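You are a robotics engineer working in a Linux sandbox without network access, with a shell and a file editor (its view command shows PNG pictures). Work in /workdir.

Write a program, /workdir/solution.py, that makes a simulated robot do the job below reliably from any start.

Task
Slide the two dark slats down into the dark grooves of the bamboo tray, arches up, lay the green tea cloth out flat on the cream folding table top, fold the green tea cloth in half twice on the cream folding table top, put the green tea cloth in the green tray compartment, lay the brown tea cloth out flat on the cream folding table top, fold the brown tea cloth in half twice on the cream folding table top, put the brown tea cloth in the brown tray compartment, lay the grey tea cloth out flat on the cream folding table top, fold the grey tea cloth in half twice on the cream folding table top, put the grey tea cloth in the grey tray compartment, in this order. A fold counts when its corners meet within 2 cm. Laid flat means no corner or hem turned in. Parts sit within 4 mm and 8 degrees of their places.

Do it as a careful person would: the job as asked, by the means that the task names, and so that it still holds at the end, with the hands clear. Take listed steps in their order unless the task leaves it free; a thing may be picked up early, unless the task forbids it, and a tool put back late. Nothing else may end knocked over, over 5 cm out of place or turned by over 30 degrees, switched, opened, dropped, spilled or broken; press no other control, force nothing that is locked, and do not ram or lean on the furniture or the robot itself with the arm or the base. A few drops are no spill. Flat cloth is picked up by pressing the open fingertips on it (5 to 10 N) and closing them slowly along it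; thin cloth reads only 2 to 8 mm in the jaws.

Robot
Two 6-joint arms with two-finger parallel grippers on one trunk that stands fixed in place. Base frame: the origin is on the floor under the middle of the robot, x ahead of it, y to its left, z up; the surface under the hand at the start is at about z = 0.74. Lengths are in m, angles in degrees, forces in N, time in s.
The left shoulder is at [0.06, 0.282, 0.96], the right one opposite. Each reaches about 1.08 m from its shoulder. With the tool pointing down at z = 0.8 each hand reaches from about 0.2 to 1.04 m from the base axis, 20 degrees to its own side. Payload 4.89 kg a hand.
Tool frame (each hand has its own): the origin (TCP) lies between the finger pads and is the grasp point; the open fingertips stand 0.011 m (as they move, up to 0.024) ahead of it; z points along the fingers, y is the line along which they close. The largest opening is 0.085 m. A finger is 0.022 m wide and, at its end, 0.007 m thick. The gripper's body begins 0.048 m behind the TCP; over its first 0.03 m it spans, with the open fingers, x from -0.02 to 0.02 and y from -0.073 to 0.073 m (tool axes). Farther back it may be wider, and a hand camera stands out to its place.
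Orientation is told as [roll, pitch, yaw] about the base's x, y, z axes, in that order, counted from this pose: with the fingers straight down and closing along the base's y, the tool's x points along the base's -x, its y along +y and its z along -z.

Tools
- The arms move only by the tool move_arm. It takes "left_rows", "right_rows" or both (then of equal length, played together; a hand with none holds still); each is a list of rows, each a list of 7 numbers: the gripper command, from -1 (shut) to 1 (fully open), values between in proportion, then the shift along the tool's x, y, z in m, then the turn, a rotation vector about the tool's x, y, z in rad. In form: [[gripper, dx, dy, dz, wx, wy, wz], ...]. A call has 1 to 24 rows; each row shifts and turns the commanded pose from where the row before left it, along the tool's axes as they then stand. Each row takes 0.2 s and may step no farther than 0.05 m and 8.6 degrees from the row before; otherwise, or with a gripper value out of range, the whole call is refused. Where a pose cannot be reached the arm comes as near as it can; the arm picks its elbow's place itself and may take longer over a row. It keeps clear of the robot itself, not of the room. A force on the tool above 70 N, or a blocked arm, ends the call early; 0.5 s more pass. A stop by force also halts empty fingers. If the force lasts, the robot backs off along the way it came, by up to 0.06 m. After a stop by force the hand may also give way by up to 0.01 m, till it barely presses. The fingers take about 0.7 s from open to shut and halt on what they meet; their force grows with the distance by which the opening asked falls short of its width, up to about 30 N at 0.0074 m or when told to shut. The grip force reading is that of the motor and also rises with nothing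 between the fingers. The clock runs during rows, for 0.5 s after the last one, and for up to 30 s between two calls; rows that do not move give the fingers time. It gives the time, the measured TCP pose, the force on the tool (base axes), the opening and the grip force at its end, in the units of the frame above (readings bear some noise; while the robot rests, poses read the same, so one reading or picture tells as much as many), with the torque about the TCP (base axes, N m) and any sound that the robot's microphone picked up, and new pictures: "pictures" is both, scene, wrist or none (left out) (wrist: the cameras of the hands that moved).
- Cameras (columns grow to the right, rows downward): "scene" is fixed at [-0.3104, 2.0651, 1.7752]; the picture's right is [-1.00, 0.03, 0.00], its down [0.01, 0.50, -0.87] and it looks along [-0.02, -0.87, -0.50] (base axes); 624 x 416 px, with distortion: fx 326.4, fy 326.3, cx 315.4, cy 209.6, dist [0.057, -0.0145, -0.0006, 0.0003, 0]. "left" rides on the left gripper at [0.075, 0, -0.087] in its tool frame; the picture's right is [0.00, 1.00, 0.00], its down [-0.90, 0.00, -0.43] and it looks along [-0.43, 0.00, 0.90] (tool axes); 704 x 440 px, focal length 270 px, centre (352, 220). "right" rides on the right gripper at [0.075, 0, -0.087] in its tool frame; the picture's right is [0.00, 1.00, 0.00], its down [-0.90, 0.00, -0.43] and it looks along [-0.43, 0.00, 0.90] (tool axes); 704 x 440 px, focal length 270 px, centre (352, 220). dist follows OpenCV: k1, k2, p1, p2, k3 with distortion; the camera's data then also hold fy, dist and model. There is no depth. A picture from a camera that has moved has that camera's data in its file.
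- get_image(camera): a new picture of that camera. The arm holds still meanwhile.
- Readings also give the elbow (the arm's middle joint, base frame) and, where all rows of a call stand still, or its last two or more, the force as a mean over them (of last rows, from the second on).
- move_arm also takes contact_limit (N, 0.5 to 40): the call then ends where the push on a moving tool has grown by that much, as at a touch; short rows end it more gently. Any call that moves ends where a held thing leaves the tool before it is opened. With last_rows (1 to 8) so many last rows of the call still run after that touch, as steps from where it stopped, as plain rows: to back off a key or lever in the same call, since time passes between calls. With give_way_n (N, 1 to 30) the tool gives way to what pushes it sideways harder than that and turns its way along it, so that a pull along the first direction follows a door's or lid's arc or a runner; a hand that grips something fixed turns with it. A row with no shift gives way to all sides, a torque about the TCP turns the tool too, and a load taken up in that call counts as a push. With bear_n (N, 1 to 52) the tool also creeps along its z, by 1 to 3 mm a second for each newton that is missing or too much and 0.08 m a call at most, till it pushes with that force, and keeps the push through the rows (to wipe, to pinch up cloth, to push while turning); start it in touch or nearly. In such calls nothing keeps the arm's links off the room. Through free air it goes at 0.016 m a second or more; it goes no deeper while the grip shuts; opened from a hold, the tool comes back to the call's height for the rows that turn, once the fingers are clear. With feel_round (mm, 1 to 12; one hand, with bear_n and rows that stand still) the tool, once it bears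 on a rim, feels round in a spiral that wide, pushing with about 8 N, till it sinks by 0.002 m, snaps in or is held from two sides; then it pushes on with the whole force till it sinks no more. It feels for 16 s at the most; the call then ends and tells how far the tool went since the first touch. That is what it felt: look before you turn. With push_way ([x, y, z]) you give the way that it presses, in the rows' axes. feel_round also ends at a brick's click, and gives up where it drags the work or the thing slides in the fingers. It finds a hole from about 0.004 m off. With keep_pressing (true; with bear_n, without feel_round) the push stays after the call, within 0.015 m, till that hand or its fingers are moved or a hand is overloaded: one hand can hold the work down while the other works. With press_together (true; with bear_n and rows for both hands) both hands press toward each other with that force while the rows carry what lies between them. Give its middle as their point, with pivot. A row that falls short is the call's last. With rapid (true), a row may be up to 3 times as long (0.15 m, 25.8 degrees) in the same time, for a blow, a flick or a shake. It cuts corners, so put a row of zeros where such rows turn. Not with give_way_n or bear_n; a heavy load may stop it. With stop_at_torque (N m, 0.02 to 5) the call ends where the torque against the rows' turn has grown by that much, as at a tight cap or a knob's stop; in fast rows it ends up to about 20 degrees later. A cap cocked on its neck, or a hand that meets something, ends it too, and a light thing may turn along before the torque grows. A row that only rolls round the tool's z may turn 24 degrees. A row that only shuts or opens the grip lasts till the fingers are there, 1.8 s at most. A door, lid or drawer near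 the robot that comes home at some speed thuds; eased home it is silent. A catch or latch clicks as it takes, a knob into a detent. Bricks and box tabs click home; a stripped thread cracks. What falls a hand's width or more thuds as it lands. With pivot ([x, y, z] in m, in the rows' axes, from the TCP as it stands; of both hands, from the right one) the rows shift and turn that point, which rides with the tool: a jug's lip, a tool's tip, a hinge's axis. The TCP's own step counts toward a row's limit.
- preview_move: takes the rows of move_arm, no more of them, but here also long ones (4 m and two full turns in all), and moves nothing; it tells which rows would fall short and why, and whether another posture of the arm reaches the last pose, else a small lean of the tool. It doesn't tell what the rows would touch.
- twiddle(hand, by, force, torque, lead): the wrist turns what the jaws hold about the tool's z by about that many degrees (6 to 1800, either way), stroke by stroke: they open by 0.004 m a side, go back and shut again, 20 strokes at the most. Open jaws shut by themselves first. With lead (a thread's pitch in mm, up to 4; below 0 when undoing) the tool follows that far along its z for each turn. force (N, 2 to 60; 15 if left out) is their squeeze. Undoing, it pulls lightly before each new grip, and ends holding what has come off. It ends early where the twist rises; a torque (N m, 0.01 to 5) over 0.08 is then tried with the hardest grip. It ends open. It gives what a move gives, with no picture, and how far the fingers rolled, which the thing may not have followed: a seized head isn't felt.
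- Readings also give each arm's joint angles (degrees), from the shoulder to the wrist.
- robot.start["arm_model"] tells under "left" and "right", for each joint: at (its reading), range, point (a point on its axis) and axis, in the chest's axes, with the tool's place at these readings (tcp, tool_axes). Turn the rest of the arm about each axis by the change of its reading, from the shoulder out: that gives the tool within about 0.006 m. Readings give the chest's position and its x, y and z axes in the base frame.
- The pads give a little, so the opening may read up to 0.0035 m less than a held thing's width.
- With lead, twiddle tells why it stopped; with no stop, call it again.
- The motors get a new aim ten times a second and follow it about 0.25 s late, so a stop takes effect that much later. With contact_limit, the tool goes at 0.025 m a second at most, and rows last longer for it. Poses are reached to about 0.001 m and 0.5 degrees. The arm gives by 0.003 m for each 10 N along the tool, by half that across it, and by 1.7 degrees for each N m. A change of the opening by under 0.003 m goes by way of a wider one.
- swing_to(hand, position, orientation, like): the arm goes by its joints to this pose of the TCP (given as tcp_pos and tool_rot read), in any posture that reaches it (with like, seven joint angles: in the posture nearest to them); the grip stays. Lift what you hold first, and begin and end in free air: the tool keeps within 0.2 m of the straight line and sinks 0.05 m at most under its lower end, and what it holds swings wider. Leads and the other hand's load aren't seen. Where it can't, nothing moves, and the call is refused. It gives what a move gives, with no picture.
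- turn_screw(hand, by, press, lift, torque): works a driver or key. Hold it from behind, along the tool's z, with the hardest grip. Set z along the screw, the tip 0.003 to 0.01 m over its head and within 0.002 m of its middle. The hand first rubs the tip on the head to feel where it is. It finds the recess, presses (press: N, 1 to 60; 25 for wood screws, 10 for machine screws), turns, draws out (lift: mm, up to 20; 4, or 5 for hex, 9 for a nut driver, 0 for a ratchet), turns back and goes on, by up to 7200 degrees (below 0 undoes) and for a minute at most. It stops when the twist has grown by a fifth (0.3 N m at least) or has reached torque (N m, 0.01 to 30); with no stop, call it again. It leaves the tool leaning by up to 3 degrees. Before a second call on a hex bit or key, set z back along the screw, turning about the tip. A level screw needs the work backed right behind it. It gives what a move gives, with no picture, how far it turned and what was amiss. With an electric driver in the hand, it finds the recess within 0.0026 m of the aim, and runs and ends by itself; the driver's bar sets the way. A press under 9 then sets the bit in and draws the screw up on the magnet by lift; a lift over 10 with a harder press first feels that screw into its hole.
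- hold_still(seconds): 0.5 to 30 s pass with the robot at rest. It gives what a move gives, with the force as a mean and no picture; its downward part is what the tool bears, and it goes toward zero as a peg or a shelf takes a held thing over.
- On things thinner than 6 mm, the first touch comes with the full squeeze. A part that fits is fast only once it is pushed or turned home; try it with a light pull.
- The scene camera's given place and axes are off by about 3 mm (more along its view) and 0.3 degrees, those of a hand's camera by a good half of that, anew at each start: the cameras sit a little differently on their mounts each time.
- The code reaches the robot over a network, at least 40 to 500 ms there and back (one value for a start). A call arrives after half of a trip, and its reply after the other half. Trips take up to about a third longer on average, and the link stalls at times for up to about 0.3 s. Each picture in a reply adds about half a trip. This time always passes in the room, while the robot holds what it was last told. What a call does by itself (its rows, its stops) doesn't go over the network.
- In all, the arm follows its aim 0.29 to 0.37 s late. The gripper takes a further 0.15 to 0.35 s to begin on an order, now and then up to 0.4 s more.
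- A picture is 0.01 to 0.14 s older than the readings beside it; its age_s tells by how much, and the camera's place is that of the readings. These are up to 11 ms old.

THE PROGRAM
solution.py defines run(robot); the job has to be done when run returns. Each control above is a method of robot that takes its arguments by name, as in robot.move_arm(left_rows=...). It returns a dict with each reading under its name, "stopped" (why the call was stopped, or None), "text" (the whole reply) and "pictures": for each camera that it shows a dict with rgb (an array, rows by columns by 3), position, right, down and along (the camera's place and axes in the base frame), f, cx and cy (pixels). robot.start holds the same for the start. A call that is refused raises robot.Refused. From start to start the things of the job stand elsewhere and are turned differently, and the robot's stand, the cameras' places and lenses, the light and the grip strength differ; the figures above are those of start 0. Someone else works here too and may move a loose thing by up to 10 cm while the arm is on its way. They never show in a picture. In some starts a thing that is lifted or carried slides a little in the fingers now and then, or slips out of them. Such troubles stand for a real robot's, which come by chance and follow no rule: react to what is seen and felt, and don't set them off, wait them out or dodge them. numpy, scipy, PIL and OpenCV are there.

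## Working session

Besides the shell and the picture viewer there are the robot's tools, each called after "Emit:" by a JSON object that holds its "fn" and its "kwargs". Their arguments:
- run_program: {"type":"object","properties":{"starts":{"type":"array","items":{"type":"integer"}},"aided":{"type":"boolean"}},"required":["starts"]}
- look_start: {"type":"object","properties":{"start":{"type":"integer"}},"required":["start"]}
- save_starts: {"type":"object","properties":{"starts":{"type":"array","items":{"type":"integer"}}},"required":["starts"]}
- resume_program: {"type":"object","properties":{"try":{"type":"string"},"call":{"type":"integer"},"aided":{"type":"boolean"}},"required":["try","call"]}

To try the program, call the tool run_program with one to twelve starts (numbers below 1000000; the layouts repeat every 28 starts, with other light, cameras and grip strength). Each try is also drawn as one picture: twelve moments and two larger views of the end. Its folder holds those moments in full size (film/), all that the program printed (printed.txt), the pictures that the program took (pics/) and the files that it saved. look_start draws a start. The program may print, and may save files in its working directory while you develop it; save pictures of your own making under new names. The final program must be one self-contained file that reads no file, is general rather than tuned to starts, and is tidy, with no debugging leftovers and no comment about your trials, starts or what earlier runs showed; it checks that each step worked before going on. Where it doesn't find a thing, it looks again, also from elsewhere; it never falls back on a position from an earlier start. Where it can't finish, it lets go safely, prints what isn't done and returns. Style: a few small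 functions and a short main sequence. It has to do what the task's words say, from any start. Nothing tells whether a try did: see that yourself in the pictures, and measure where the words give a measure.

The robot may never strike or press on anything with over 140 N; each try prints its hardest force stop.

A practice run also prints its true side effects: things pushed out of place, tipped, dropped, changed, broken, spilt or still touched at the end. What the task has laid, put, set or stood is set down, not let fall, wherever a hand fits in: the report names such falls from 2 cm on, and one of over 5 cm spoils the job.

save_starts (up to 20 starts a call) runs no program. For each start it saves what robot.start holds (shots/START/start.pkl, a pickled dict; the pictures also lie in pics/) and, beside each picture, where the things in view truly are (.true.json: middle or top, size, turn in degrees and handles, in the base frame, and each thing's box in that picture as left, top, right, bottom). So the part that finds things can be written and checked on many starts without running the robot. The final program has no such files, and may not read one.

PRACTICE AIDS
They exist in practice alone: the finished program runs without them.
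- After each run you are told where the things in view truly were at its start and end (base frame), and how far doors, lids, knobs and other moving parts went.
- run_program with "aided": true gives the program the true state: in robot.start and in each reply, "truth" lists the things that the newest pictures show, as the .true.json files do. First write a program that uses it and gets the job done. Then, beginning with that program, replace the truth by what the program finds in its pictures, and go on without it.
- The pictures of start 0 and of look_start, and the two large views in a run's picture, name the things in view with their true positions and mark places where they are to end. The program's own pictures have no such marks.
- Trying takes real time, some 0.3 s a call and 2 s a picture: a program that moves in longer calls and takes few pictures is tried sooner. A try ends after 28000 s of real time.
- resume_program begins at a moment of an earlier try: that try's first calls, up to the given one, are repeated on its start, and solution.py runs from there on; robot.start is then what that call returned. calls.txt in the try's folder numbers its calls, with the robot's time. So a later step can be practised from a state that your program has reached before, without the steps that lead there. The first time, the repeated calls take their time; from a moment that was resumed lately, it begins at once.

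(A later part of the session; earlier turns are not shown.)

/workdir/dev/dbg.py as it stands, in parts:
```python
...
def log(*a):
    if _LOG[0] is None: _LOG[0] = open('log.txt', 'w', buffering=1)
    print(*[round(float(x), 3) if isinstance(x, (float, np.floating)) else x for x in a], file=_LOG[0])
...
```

View /workdir/v/a.png

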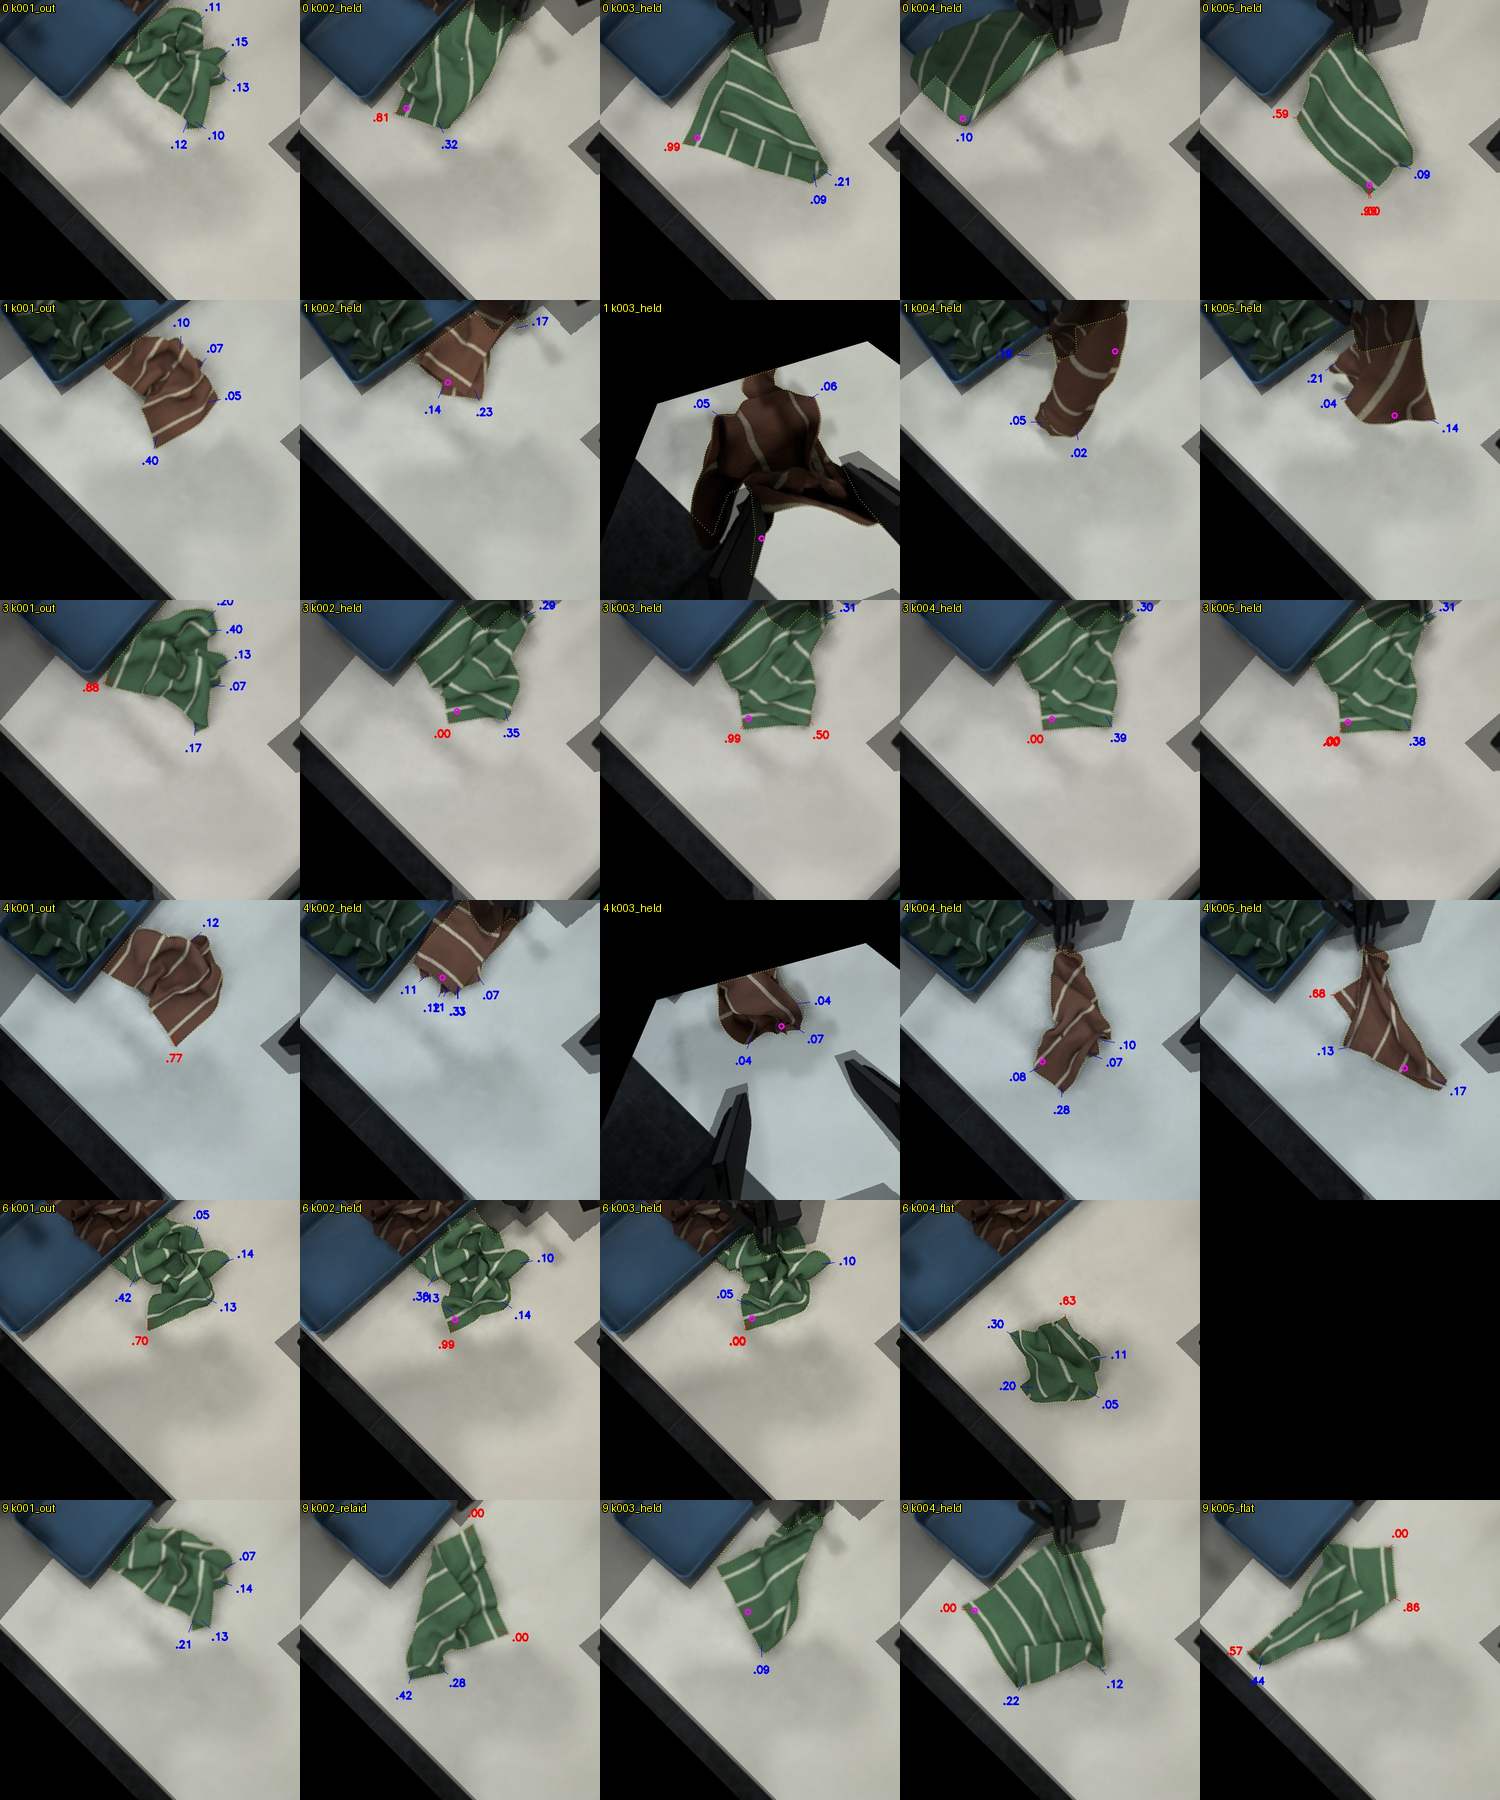

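View /workdir/v/b.png

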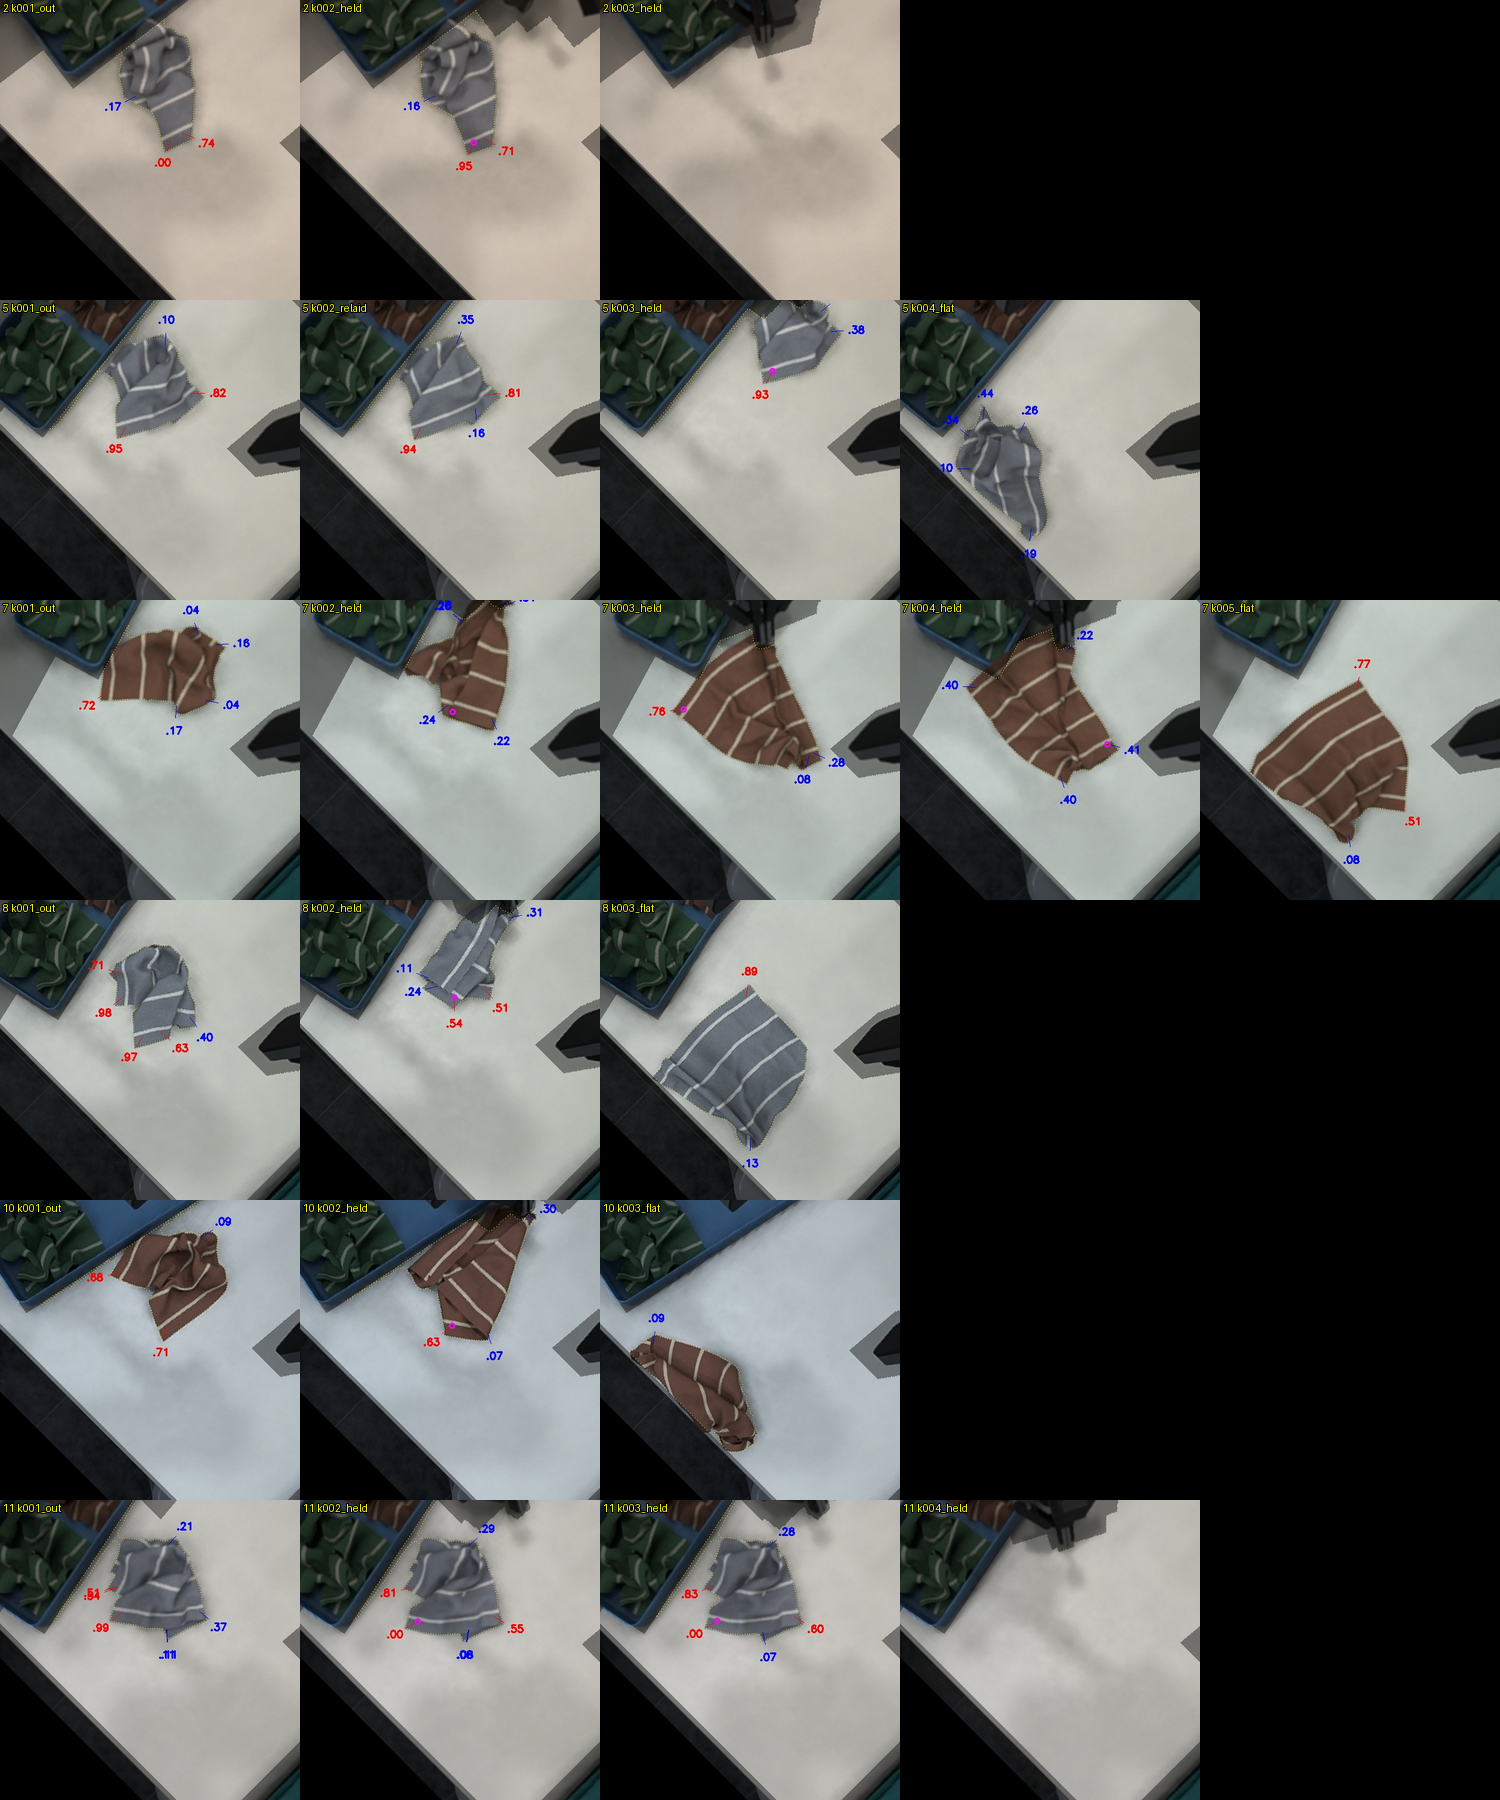

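```bash
cd /workdir; for s in 0 1 2 3 4 5 6 7 8 9 10 11; do echo -n "$s $(head -1 runs/006_start$s/log.txt | cut -c1-10): "; python3 - <<E
import re
L=open('runs/006_start$s/log.txt').read().split('\n')
o=[]
for i,l in enumerate(L):
    if ' n9 ' in l and ' n1 ' in L[i+1] and ' n3 ' in L[i-1]:
        g=lambda l,p:re.search(p,l).group(1) if re.search(p,l) else ''
        o.append(g(l,r's ([LR]) ')+' l'+g(l,r' l(\d+)')+' h'+g(l,r'h0.0(\d+)')+' w'+g(l,r' w(\S+)')+'>'+g(L[i+1],r' w(\S+)')+' Fz'+g(l,r'F\[.*?(\S+) *\]'))
print(' | '.join(o))
E
done; grep -h STOP runs/006_start*/log.txt | grep -v 'changed by' | cut -c1-200; sed -n 12,32p runs/006_start1/log.txt | cut -c1-170
```

```text
0 green 0.03: R l20 h07 w5.2>3.0 Fz5.6 | L l0 h02 w2.1>2.1 Fz6.6 | L l0 h02 w1.4>1.2 Fz5.7 | L l0 h04 w6.3>1.6 Fz5.5 | L l0 h02 w2.4>2.4 Fz7.5
1 brown 0.03: R l31 h06 w2.0>2.0 Fz6.2 | L l0 h04 w2.9>2.9 Fz5.5 | L l6 h33 w0.0>0.0 Fz2.6 | L l3 h37 w6.5>3.4 Fz9.9
2 grey 0.03 : R l20 h05 w1.0>0.4 Fz5.3 | L l0 h02 w2.0>1.6 Fz5.1
3 green 0.04: R l11 h03 w1.8>1.8 Fz7.1 | L l0 h03 w0.0>0.0 Fz6. | L l1 h03 w0.0>0.0 Fz3.7 | L l0 h03 w0.0>0.0 Fz5.3 | L l0 h03 w0.0>0.0 Fz6.6
4 brown 0.04: R l31 h06 w2.9>2.9 Fz5.5 | L l0 h04 w6.8>2.9 Fz6.7 | L l0 h03 w8.5>7.8 Fz6.4 | L l0 h02 w3.7>2.6 Fz6.5 | L l0 h03 w6.8>6.0 Fz5.7
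5 grey 0.04 : L l0 h02 w0.5>0.0 Fz4.8 | R l30 h08 w2.5>2.5 Fz5.8 | L l0 h02 w4.0>2.1 Fz6.5
6 green 0.03: R l10 h03 w0.0>0.0 Fz6.4 | L l0 h02 w1.7>1.0 Fz6.2 | L l1 h02 w1.3>1.3 Fz7.2
7 brown 0.03: R l25 h05 w2.0>2.0 Fz5.8 | L l1 h03 w5.7>5.4 Fz6.5 | L l0 h02 w0.5>0.4 Fz6.5 | L l15 h05 w2.5>2.5 Fz6.3
8 grey 0.03 : R l26 h06 w2.0>2.0 Fz7.2 | L l0 h04 w4.2>2.1 Fz6.5
9 green 0.04: L l0 h03 w2.5>2.0 Fz4.5 | R l10 h03 w2.1>2.1 Fz6.2 | L l0 h02 w2.5>2.5 Fz6. | L l0 h02 w3.4>3.4 Fz6.8
10 brown 0.04: R l10 h04 w2.9>2.9 Fz6.7 | L l0 h03 w7.5>3.9 Fz6.5
11 grey 0.04 : R l31 h07 w0.0>0.0 Fz4.6 | L l0 h01 w0.0>0.0 Fz7.6 | L l0 h02 w3.2>2.5 Fz6.
  #37 t88 n23 3.8/33s L 0.779 0.252 h0.227 y-31 l0 e[-66 -30 -73] w0.1 R 0.763 0.105 h0.226 y-116 l22 e[ 53 -43 -74] w3.0 STOP row 15 (left hand): the held thing left the tool; the commanded pose is n
  #31 t66 n8 0.9/9s L 0.803 0.292 h0.088 y73 l13 e[  19    6 -209] w86.2 F[1.7 3.3 0.4] STOP row 2 (left hand): the force on the tool passed its limit at 99 N (the readings are from 
  #34 t69 n3 1.1/8s L 0.762 0.444 h0.050 y95 l6 e[ -3 -28  46] w32.7 F[ -1.8 -22.5   1.3] STOP row 3 (right hand): the force on the tool passed its limit at 85 N (the readings are from
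  #52 t106 n3 1.3/4s L 0.783 0.284 h0.286 y-44 l10 e[-36  18 206] w67.6 F[-0.5 -4.3 -8.5] STOP row 1 (right hand): the held thing left the tool; the commanded pose is now the measured 
  #32 t72 n8 0.9/6s L 0.877 0.224 h0.084 y74 l12 e[  51   -6 -214] w85.0 F[ 0.2 -0.6 -2.8] STOP row 2 (left hand): the force on the tool passed its limit at 90 N (the readings are from 
  #38 t87 n24 1.2/10s L 0.810 0.248 h0.303 y41 l5 e[-84 -84   3] w0.0 R 0.728 0.156 h0.299 y-132 l23 e[89 78 -1] w0.0 STOP row 2 (left hand): the held thing left the tool; the commanded pose is now th
  #37 t81 n3 1.8/13s L 0.784 0.264 h0.110 y-96 l0 w0.0 STOP row 3 (left hand): the held thing left the tool; the commanded pose is now the measured o
  #48 t120 n21 2.0/10s L 0.861 0.368 h0.300 y45 l1 e[-58 -61   0] w0.0 R 0.710 0.217 h0.299 y-128 l25 e[59 56 -1] w2.1 STOP row 6 (left hand): the held thing left the tool; the commanded pose is now t
k001_out area 0.295 [np.float32(0.4), np.float32(0.1), np.float32(0.07), np.float32(0.05)]
  #12 t27 n6 3.6/4s L 0.641 0.643 h0.299 y-45 l0 w85.3
  #13 t28 n5 1.8/3s R 0.757 0.298 h0.076 y-134 l29 e[ 0 -2 -4] w29.8
  #14 t30 n3 1.6/3s R 0.758 0.302 h0.010 y-134 l31 w29.8
  #15 t32 n9 2.5/12s R 0.761 0.304 h0.006 y-134 l31 e[ 4  4 -3] w2.0 F[-0.7 -1.8  6.2]
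  #16 t34 n1 1.0/6s R 0.761 0.306 h0.022 y-134 l31 e[ 0  1 -4] w2.0
  #17 t36 n11 3.0/16s R 0.629 0.337 h0.369 y-127 l28 e[-3 -2 -1] w2.0
  #18 t40 n15 3.8/25s R 0.859 0.098 h0.022 y-128 l9 w2.0
  #19 t42 n6 2.2/14s L 0.782 0.285 h0.299 y-45 l10 w85.3
k002_held area 0.193 [np.float32(0.23), np.float32(0.17), np.float32(0.14)]
  #21 t46 n5 3.3/16s L 0.741 0.213 h0.080 y-113 l0 w30.4
  #22 t47 n3 1.5/10s L 0.739 0.212 h0.005 y-113 l0 w30.4
  #23 t50 n9 2.6/25s L 0.740 0.212 h0.004 y-113 l0 w2.9 F[ 1.3 -0.9  5.5]
  #24 t51 n1 0.9/10s L 0.739 0.212 h0.021 y-113 l0 e[-1  0 -3] w2.9
  #25 t56 n23 5.4/47s L 0.771 0.351 h0.298 y43 l3 e[-11 -11  -2] w2.7 F[-35.6 -26.1  -0.2] R 0.677 0.250 h0.302 y-129 l27 e[11  5  2] w1.6 F[36.3 26.2 -0.2]
  #26 t57 n24 1.2/22s L 0.772 0.352 h0.300 y43 l3 e[-83 -82   0] w3.0 F[-2.7 -1.6  1.8] R 0.675 0.249 h0.303 y-129 l28 e[82 76  3] w1.6 STOP row 3 (left hand): the force 
span 0.141
  #27 t59 n5 1.8/41s L 0.599 0.336 h0.234 y75 l0 w3.0 F[-1.1 -2.2  0.5] R 0.564 0.205 h0.235 y-105 l20 w1.6
  #28 t62 n12 3.2/51s L 0.802 0.282 h0.019 y74 l0 w3.0 R 0.767 0.151 h0.020 y-105 l20 w1.6
  #29 t64 n1 1.8/25s L 0.802 0.282 h0.019 y75 l0 w49.6 F[ 1.   0.4 -1.9]
  #30 t65 n2 1.2/11s L 0.801 0.289 h0.082 y76 l9 e[ -2   8 -28] w49.6 F[  9.    8.3 -64.3]
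```

```bash
cd /workdir && ls && cat build.sh && wc -l dev/*.py && cat dev/p0_motion.py
```

```text
__pycache__
build.sh
dev
fake.py
faketest.py
ks.py
pics
reach.py
runs
sheet.py
shots
solution.py
start0
summ.py
v
#!/bin/bash
# build.sh tail.py : debug build
cat dev/p[0-9]*.py dev/dbg.py "$@" > solution.py && python3 -m py_compile solution.py
   35 dev/dbg.py
   28 dev/e1.py
   40 dev/e2.py
   23 dev/e3.py
  140 dev/e4.py
   96 dev/lib0.py
  175 dev/p0_motion.py
   97 dev/p1_view.py
   60 dev/p3_clothsee.py
  694 total
import cv2
import numpy as np
from scipy import ndimage, optimize
from scipy.spatial.transform import Rotation

TABLE_Z = 0.74
UP = np.array([0., 0., 1.])
SHOULDER = {'left': np.array([0.06, 0.42, 0.96]), 'right': np.array([0.06, -0.42, 0.96])}
HAND_DOWN = np.diag([-1., 1., -1.])
TIP = 0.024                         # shut fingertips ahead of the TCP
OPEN = 0.085
ARM_SPAN = 0.805                    # shoulder to wrist, short of a straight elbow


class Trouble(Exception):
    """A step cannot be finished."""


# ---------------------------------------------------------------- geometry
# A pose is [x, y, z, yaw, lean x, lean y]: the place of the shut fingertips, the turn
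# of the hand about the vertical and the lean of the fingers from it, in degrees.

def heading(degrees):
    return np.array([np.cos(np.radians(degrees)), np.sin(np.radians(degrees))])


def bearing(v):
    return np.degrees(np.arctan2(v[1], v[0]))


def wrap(degrees, period=360):
    return (degrees + period / 2) % period - period / 2


def unit(v):
    return v / max(np.linalg.norm(v), 1e-9)


def dist(a, b):
    return np.linalg.norm(np.asarray(a)[:2] - np.asarray(b)[:2])


def pose(xy, height, yaw, lean=(0, 0)):
    return np.array([xy[0], xy[1], TABLE_Z + height, yaw, lean[0], lean[1]], float)


def raised(p, by):
    return p + [0, 0, by, 0, 0, 0]


def axes(p):
    lean = Rotation.from_rotvec([p[5], -p[4], 0], degrees=True)
    return (lean * Rotation.from_rotvec([0, 0, p[3]], degrees=True)).as_matrix() @ HAND_DOWN


def tcp(p):
    return p[:3] - TIP * axes(p)[:, 2]


def arm_plane(hand, p):
    """Direction of the arm's plane, and the wrist's distance from the shoulder."""
    z = axes(p)[:, 2]
    wrist = p[:3] - (0.242 + TIP) * z - SHOULDER[hand]
    offset = np.degrees(np.arcsin(min(1, 0.134 / np.hypot(*wrist[:2]))))
    azimuth = bearing(wrist) + (offset if hand == 'left' else -offset)
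    out = np.append(heading(azimuth), 0)
    wrist = wrist - 0.1 * unit(np.cross(z, np.cross(UP, out)))
    return azimuth, np.hypot(wrist @ out, wrist[2])


def reaches(hand, p):
    azimuth, span = arm_plane(hand, p)
    return span <= ARM_SPAN + 1e-3 and abs(p[3] - azimuth) < 172


def in_reach(hand, p):
    """The pose with the fingers leaning outward as far as the arm needs to get there."""
    p = np.array(p, float)
    out = unit(p[:2] - SHOULDER[hand][:2])
    while arm_plane(hand, p)[1] > ARM_SPAN:
        if p[4:] @ out < (35 if p[2] < TABLE_Z + 0.05 else 55):
            p[4:] += out
        else:
            p[:2] -= 0.002 * out
    azimuth = arm_plane(hand, p)[0]
    p[3] = np.clip(p[3], azimuth - 171, azimuth + 171)
    return p


# ---------------------------------------------------------------- arms

class Arms:
    """Turns poses into rows of move_arm and keeps the newest readings."""

    def __init__(self, robot):
        self.robot, self.reply = robot, robot.start
        self.aim = {hand: np.zeros(6) for hand in SHOULDER}
        self.aim = {hand: self.where(hand) for hand in SHOULDER}
        self.gap = {hand: self.width(hand) if self.width(hand) > 0.012 else 0. for hand in SHOULDER}
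        self.calls = 0  #dbg

    def where(self, hand):
        turn = Rotation.from_euler('xyz', self.reply[hand + '_tool_rot'], degrees=True)
        z = -turn.apply(UP)
        lean = unit(z[:2]) * np.degrees(np.arccos(np.clip(-z[2], -1, 1)))
        yaw = (Rotation.from_rotvec([-lean[1], lean[0], 0], degrees=True) * turn).as_rotvec(degrees=True)[2]
        yaw = self.aim[hand][3] + wrap(yaw - self.aim[hand][3])
        return np.r_[self.reply[hand + '_tcp_pos'] + TIP * z, yaw, lean]

    def force(self, hand):
        return np.array(self.reply[hand + '_ft_force'])

    def width(self, hand):
        return self.reply[hand + '_width']

    def picture(self, hand):
        self.calls += 1  #dbg
        return self.robot.get_image(camera=hand)['pictures'][hand]

    def play(self, paths, gaps=None, **options):
        """Runs one pose a row for each hand; gaps are the openings, one or one a row. False if stopped."""
        count = len(next(iter(paths.values())))
        gaps = {hand: np.broadcast_to((gaps or {}).get(hand, self.gap[hand]), count) for hand in paths}
        for first in range(0, count, 24):
            rows = {}
            for hand, path in paths.items():
                rows[hand + '_rows'] = []
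                for p, gap in zip(path[first:first + 24], gaps[hand][first:]):
                    was = axes(self.aim[hand]).T
                    row = np.r_[np.clip(2 * gap / OPEN - 1, -1, 1), was @ (tcp(p) - tcp(self.aim[hand])),
                                Rotation.from_matrix(was @ axes(p)).as_rotvec()]
                    rows[hand + '_rows'].append(row.tolist())
                    self.aim[hand], self.gap[hand] = np.array(p), gap
            t0, s0 = time.time(), self.reply['time_s']  #dbg
            self.reply = self.robot.move_arm(**rows, **options)
            log_call(self, paths, rows, t0, s0)  #dbg
            for hand in paths:
                off = np.linalg.norm(self.where(hand)[:3] - self.aim[hand][:3])
                free = np.linalg.norm(self.force(hand)) < 2.5
                if self.reply['stopped'] or 'bear_n' in options or off > (0.002 if free else 0.012):
                    self.aim[hand] = self.where(hand)
            if self.reply['stopped']:
                return False
        return True

    def move(self, ways, gaps=None, step=0.045, turn=8., **options):
        """Takes each hand through its list of poses, both in step."""
        paths = {hand: [self.aim[hand]] for hand in ways}
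        for goals in zip(*ways.values()):
            ends = {hand: (paths[hand][-1], in_reach(hand, goal)) for hand, goal in zip(ways, goals)}
            count = max(int(max(np.linalg.norm(tcp(b) - tcp(a)) / step, np.linalg.norm(b[3:] - a[3:]) / turn)) + 1
                        for a, b in ends.values())
            for hand, (a, b) in ends.items():
                paths[hand] += [in_reach(hand, a + (b - a) * k / count) for k in range(1, count + 1)]
        limit = (0.14, 24) if options.get('rapid') else (0.048, 8.3)
        rows = {hand: [] for hand in ways}
        for k in range(1, len(next(iter(paths.values())))):
            parts = max(int(max(np.linalg.norm(tcp(p[k]) - tcp(p[k - 1])) / limit[0],
                                np.linalg.norm(p[k][3:] - p[k - 1][3:]) / limit[1])) + 1 for p in paths.values())
            for hand, p in paths.items():
                rows[hand] += list(np.linspace(p[k - 1], p[k], parts + 1)[1:])
        return self.play(rows, gaps, **options)

    def travel(self, goals, gaps=None, clear=0.11):
        """Brings empty hands to their poses, over everything that stands on the table."""
        ways = {}
        for hand, goal in goals.items():
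            here = self.aim[hand]
            ways[hand] = [raised(p, max(0, TABLE_Z + clear - p[2])) for p in (here, goal)]
        if any(self.aim[hand][2] < TABLE_Z + clear - 0.005 for hand in goals):
            self.move({hand: way[:1] for hand, way in ways.items()})
        return self.move({hand: way[1:] for hand, way in ways.items()}, gaps, step=0.07, turn=17, rapid=True)

    def grip(self, hands, gap):
        self.play({hand: [self.aim[hand]] for hand in hands}, {hand: gap for hand in hands})
```

```bash
cd /workdir && cat dev/p1_view.py dev/p3_clothsee.py dev/dbg.py
```

```text
# ---------------------------------------------------------------- pictures

CAMERA_PLACE = np.array([0.075, 0, -0.087])
OWN_FINGERS = np.array([[0, 440], [0, 385], [70, 335], [165, 322], [190, 305], [226, 248], [266, 248], [266, 300],
                        [240, 365], [250, 400], [280, 372], [424, 372], [454, 400], [464, 365], [438, 300],
                        [438, 248], [478, 248], [514, 305], [539, 322], [634, 335], [704, 385], [704, 440]])


def project(pic, points):
    rel = points - pic['position']
    depth = np.maximum(rel @ pic['along'], 1e-3)
    return np.stack([pic['cx'] + pic['f'] * (rel @ pic['right']) / depth,
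                     pic['cy'] + pic['f'] * (rel @ pic['down']) / depth], -1) - 0.5


def viewpoint(hand, xy, height, yaw, tilt=-10):
    """The pose from which the camera, that high, has xy in the middle of the picture's free part."""
    p = pose((0, 0), 0, yaw, tilt * heading(yaw))
    camera = np.append(xy - height * np.tan(np.radians(tilt + 10)) * heading(yaw), TABLE_Z + height)
    p[:3] = camera - axes(p) @ (CAMERA_PLACE - TIP * UP)
    while arm_plane(hand, p)[1] > ARM_SPAN:
        p[:2] -= 0.005 * unit(p[:2] - SHOULDER[hand][:2])
    return p


def hidden(pic, arms, hand):
    """The pixels that the hand's own open fingers and the other hand cover."""
    mask = cv2.fillPoly(np.zeros(pic['rgb'].shape[:2], np.uint8), [OWN_FINGERS], 1)
    other = 'left' if hand == 'right' else 'right'
    p, half = arms.where(other), arms.width(other) / 2
    blocks = [((-0.014, 0.014), (-half - 0.012, half + 0.012), (-0.04, 0.002)),
              ((-0.022, 0.022), (-0.075, 0.075), (-0.11, -0.045)),
              ((-0.06, 0.06), (-0.07, 0.07), (-0.34, -0.11)),
              ((0.03, 0.105), (-0.03, 0.03), (-0.16, -0.095))]
    for block in blocks:
        corners = p[:3] + np.stack(np.meshgrid(*block), -1).reshape(-1, 3) @ axes(p).T
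        corners = corners[(corners - pic['position']) @ pic['along'] > 0.02]
        if len(corners) > 2:
            cv2.fillConvexPoly(mask, cv2.convexHull(project(pic, corners).astype(np.int32)), 1)
    return mask


class Plan:
    """A picture redrawn as a map of a level plane, with the base's x to the right and y downward."""

    def __init__(self, pic, covered, centre, half, height=0.002, cell=0.001):
        self.origin, self.cell = np.asarray(centre)[:2] - half, cell
        steps = np.arange(int(2 * half / cell)) * cell
        self.xy = self.origin + np.stack(np.meshgrid(steps, steps), -1)
        pixels = project(pic, np.dstack([self.xy, np.full(self.xy.shape[:2], TABLE_Z + height)])).astype(np.float32)
        self.rgb = cv2.remap(np.asarray(pic['rgb'], np.float32), pixels, None, cv2.INTER_LINEAR)
        self.seen = cv2.remap(1 - covered, pixels, None, cv2.INTER_NEAREST) > 0

    def at(self, layer, xy):
        cells = (np.asarray(xy) - self.origin) / self.cell
        return ndimage.map_coordinates(layer, [cells[..., 1].ravel(), cells[..., 0].ravel()],
                                       order=1).reshape(cells.shape[:-1])

    def outline(self, mask):
        contours = cv2.findContours(mask.astype(np.uint8), cv2.RETR_EXTERNAL, cv2.CHAIN_APPROX_NONE)[0]
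        return self.origin + max(contours, key=cv2.contourArea)[:, 0] * self.cell


class Box:
    """A level rectangle: its middle, the bearing of its first side and its two sizes."""

    def __init__(self, centre, angle, size):
        self.centre, self.angle, self.size = np.array(centre[:2], float), angle, np.array(size, float)
        self.axes = np.array([heading(angle), heading(angle + 90)])

    def place(self, *local):
        return self.centre + np.array(local) @ self.axes

    def local(self, xy):
        return (xy - self.centre) @ self.axes.T

    def holds(self, xy, margin=0.):
        return np.all(np.abs(self.local(xy)) < self.size / 2 + margin, -1)


def box_round(points, angle):
    """The smallest box round the points, with its first side within 45 degrees of the angle."""
    angle += wrap(cv2.minAreaRect((points * 1000).astype(np.float32))[2] - angle, 90)
    frame = Box((0, 0), angle, (0, 0))
    low, high = frame.local(points).min(0), frame.local(points).max(0)
    return Box(frame.place(*(low + high) / 2), angle, high - low)


def disc(radius):
    return cv2.getStructuringElement(cv2.MORPH_ELLIPSE, (2 * radius + 1, 2 * radius + 1))


def largest(mask):
    labels, count = ndimage.label(mask)
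    return labels == 1 + np.argmax(np.bincount(labels.ravel())[1:]) if count else mask > 0


# ---------------------------------------------------------------- seeing cloth

SIDE = 0.26                         # of a tea cloth
STRIPE = 0.02                       # from a hem to the stripe along it


class Corner:
    """A tip of a cloth's outline; score tells how much it looks like a corner of the cloth itself."""

    def __init__(self, xy, inward, score, handed):
        self.xy, self.inward, self.score, self.handed = xy, inward, score, handed


class Cloth:
    """What one picture shows of the cloth that lies on the free part of the table."""

    def __init__(self, plan, free):
        self.plan, self.free = plan, free & plan.seen
        light = np.log(cv2.GaussianBlur(plan.rgb, (0, 0), 0.7) + 3)
        level = light.mean(2)
        bright = self.free & (level >= np.percentile(level[self.free], 60))
        shade = light - np.median(light[bright], 0)
        dark = -shade.mean(2)
        tint = np.linalg.norm(shade + dark[..., None], axis=2)
        self.dyed = (np.clip((dark + 2 * tint - 0.35) / 0.4, 0, 1) * self.free).astype(np.float32)
        solid = cv2.morphologyEx((self.dyed > 0.5).astype(np.uint8), cv2.MORPH_OPEN, disc(1))
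        self.mask = ndimage.binary_fill_holes(largest(cv2.morphologyEx(solid, cv2.MORPH_CLOSE, disc(7))))
        self.area = self.mask.sum() * plan.cell ** 2
        self.outline = plan.outline(self.mask) if self.area > 0.002 else None

    def corner_at(self, xy, inward):
        """Fits the picture of a corner, with its stripe, near that place and bearing."""
        run = np.arange(0.006, 0.036, 0.004)
        lines = [[(a, b) for a in run for b in (0.005, 0.011, STRIPE + 0.009, STRIPE + 0.014)],
                 [(a, STRIPE) for a in run],
                 [(a, -0.005) for a in run] + [(-0.005, a) for a in run] + [(-0.003, -0.003)]]
        shifts = np.stack(np.meshgrid(*[np.arange(-0.006, 0.0061, 0.002)] * 2), -1).reshape(-1, 1, 2)
        best = Corner(xy, inward, 0, 1)
        for handed in (1, -1):
            for angle in inward + np.arange(-18, 19, 6):
                edges = np.array([heading(angle - 45 * handed), heading(angle + 45 * handed)])
                body, stripe, outside = (self.plan.at(self.dyed, xy + shifts + np.array(line) @ edges).mean(1)
                                         for line in lines)
                score = body ** 2 * (1 - outside) ** 2 * (1 - stripe)
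                if score.max() > best.score:
                    best = Corner(xy + shifts[score.argmax(), 0], angle, score.max(), handed)
        return best

    def corners(self):
        """The tips of the outline that lie in plain view, the likeliest corners first."""
        back, ahead = (np.roll(self.outline, k, 0) - self.outline for k in (18, -18))
        angle = (np.degrees(np.arctan2(*back.T[::-1]) - np.arctan2(*ahead.T[::-1]))) % 360
        angle = 360 - angle
        in_view = ndimage.binary_erosion(self.free, disc(3)).astype(np.float32)
        tips = np.flatnonzero((angle < 135) & (angle == ndimage.minimum_filter1d(angle, 25, mode='wrap'))
                              & (self.plan.at(in_view, self.outline) > 0.5))
        found = [self.corner_at(self.outline[k], bearing(unit(back[k]) + unit(ahead[k]))) for k in tips]
        return sorted(found, key=lambda corner: -corner.score)
import os, re, sys, time, pickle
np.set_printoptions(precision=3, suppress=True, linewidth=200)
_LOG = [None, 0]
def START(): return int(re.search(r'start(\d+)', os.getcwd()).group(1))
def log(*a):
    if _LOG[0] is None: _LOG[0] = open('log.txt', 'w', buffering=1)
    print(*[round(float(x), 3) if isinstance(x, (float, np.floating)) else x for x in a], file=_LOG[0])
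def log_call(s, paths, rows, t0, s0):
    s.calls += 1
    m = f"  #{s.calls} t{s.reply['time_s']:.0f} n{len(list(rows.values())[0])} {s.reply['time_s']-s0:.1f}/{time.time()-t0:.0f}s"
    for h in paths:
        w = s.where(h); e = np.round((w[:3] - s.aim[h][:3]) * 1000).astype(int)
        m += f" {h[0].upper()} {w[0]:.3f} {w[1]:.3f} h{w[2]-TABLE_Z:.3f} y{w[3]:.0f} l{np.hypot(*w[4:]):.0f}" + (f" e{e}" if abs(e).max() > 2 else '') + f" w{s.width(h)*1000:.1f}"
        if np.linalg.norm(s.force(h)) > 2: m += f" F{s.force(h)}"
    if s.reply['stopped']: m += ' STOP ' + s.reply['stopped'][11:100]
    log(m)
def keep(tag, **data):
    _LOG[1] += 1
    for v in data.values():
        if isinstance(v, dict) and 'rgb' in v: pass
    pickle.dump(data, open(f'k{_LOG[1]:03d}_{tag}.pkl', 'wb'))
    return f'k{_LOG[1]:03d}_{tag}'
def draw(name, cloth, marks=(), corners=()):
    pl = cloth.plan; im = pl.rgb * (190 / np.percentile(pl.rgb[cloth.free], 80)); im[~cloth.free] *= 0.6
    im = np.ascontiguousarray(np.clip(im, 0, 255).astype(np.uint8)[..., ::-1])
    P = lambda xy: tuple(int(v) for v in np.round((np.array(xy)[:2] - pl.origin) / pl.cell))
    if cloth.outline is not None:
        for p in cloth.outline[::4]: im[P(p)[1], P(p)[0]] = (0, 255, 255)
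    for c in corners:
        col = (0, 0, 255) if c.score > 0.45 else (255, 0, 0)
        cv2.line(im, P(c.xy), P(c.xy + 0.02 * heading(c.inward)), col, 1)
        cv2.putText(im, f'{c.score:.2f}'[1:], P(c.xy - 0.022 * heading(c.inward) + [-0.014, 0.005]), 0, 0.55, col, 2)
    for m in marks: cv2.circle(im, P(m), 4, (255, 0, 255), 2)
    cv2.imwrite(name + '.jpg', im)
def truth(reply, name): return [x for x in reply['truth'] if x['name'] == name]
```

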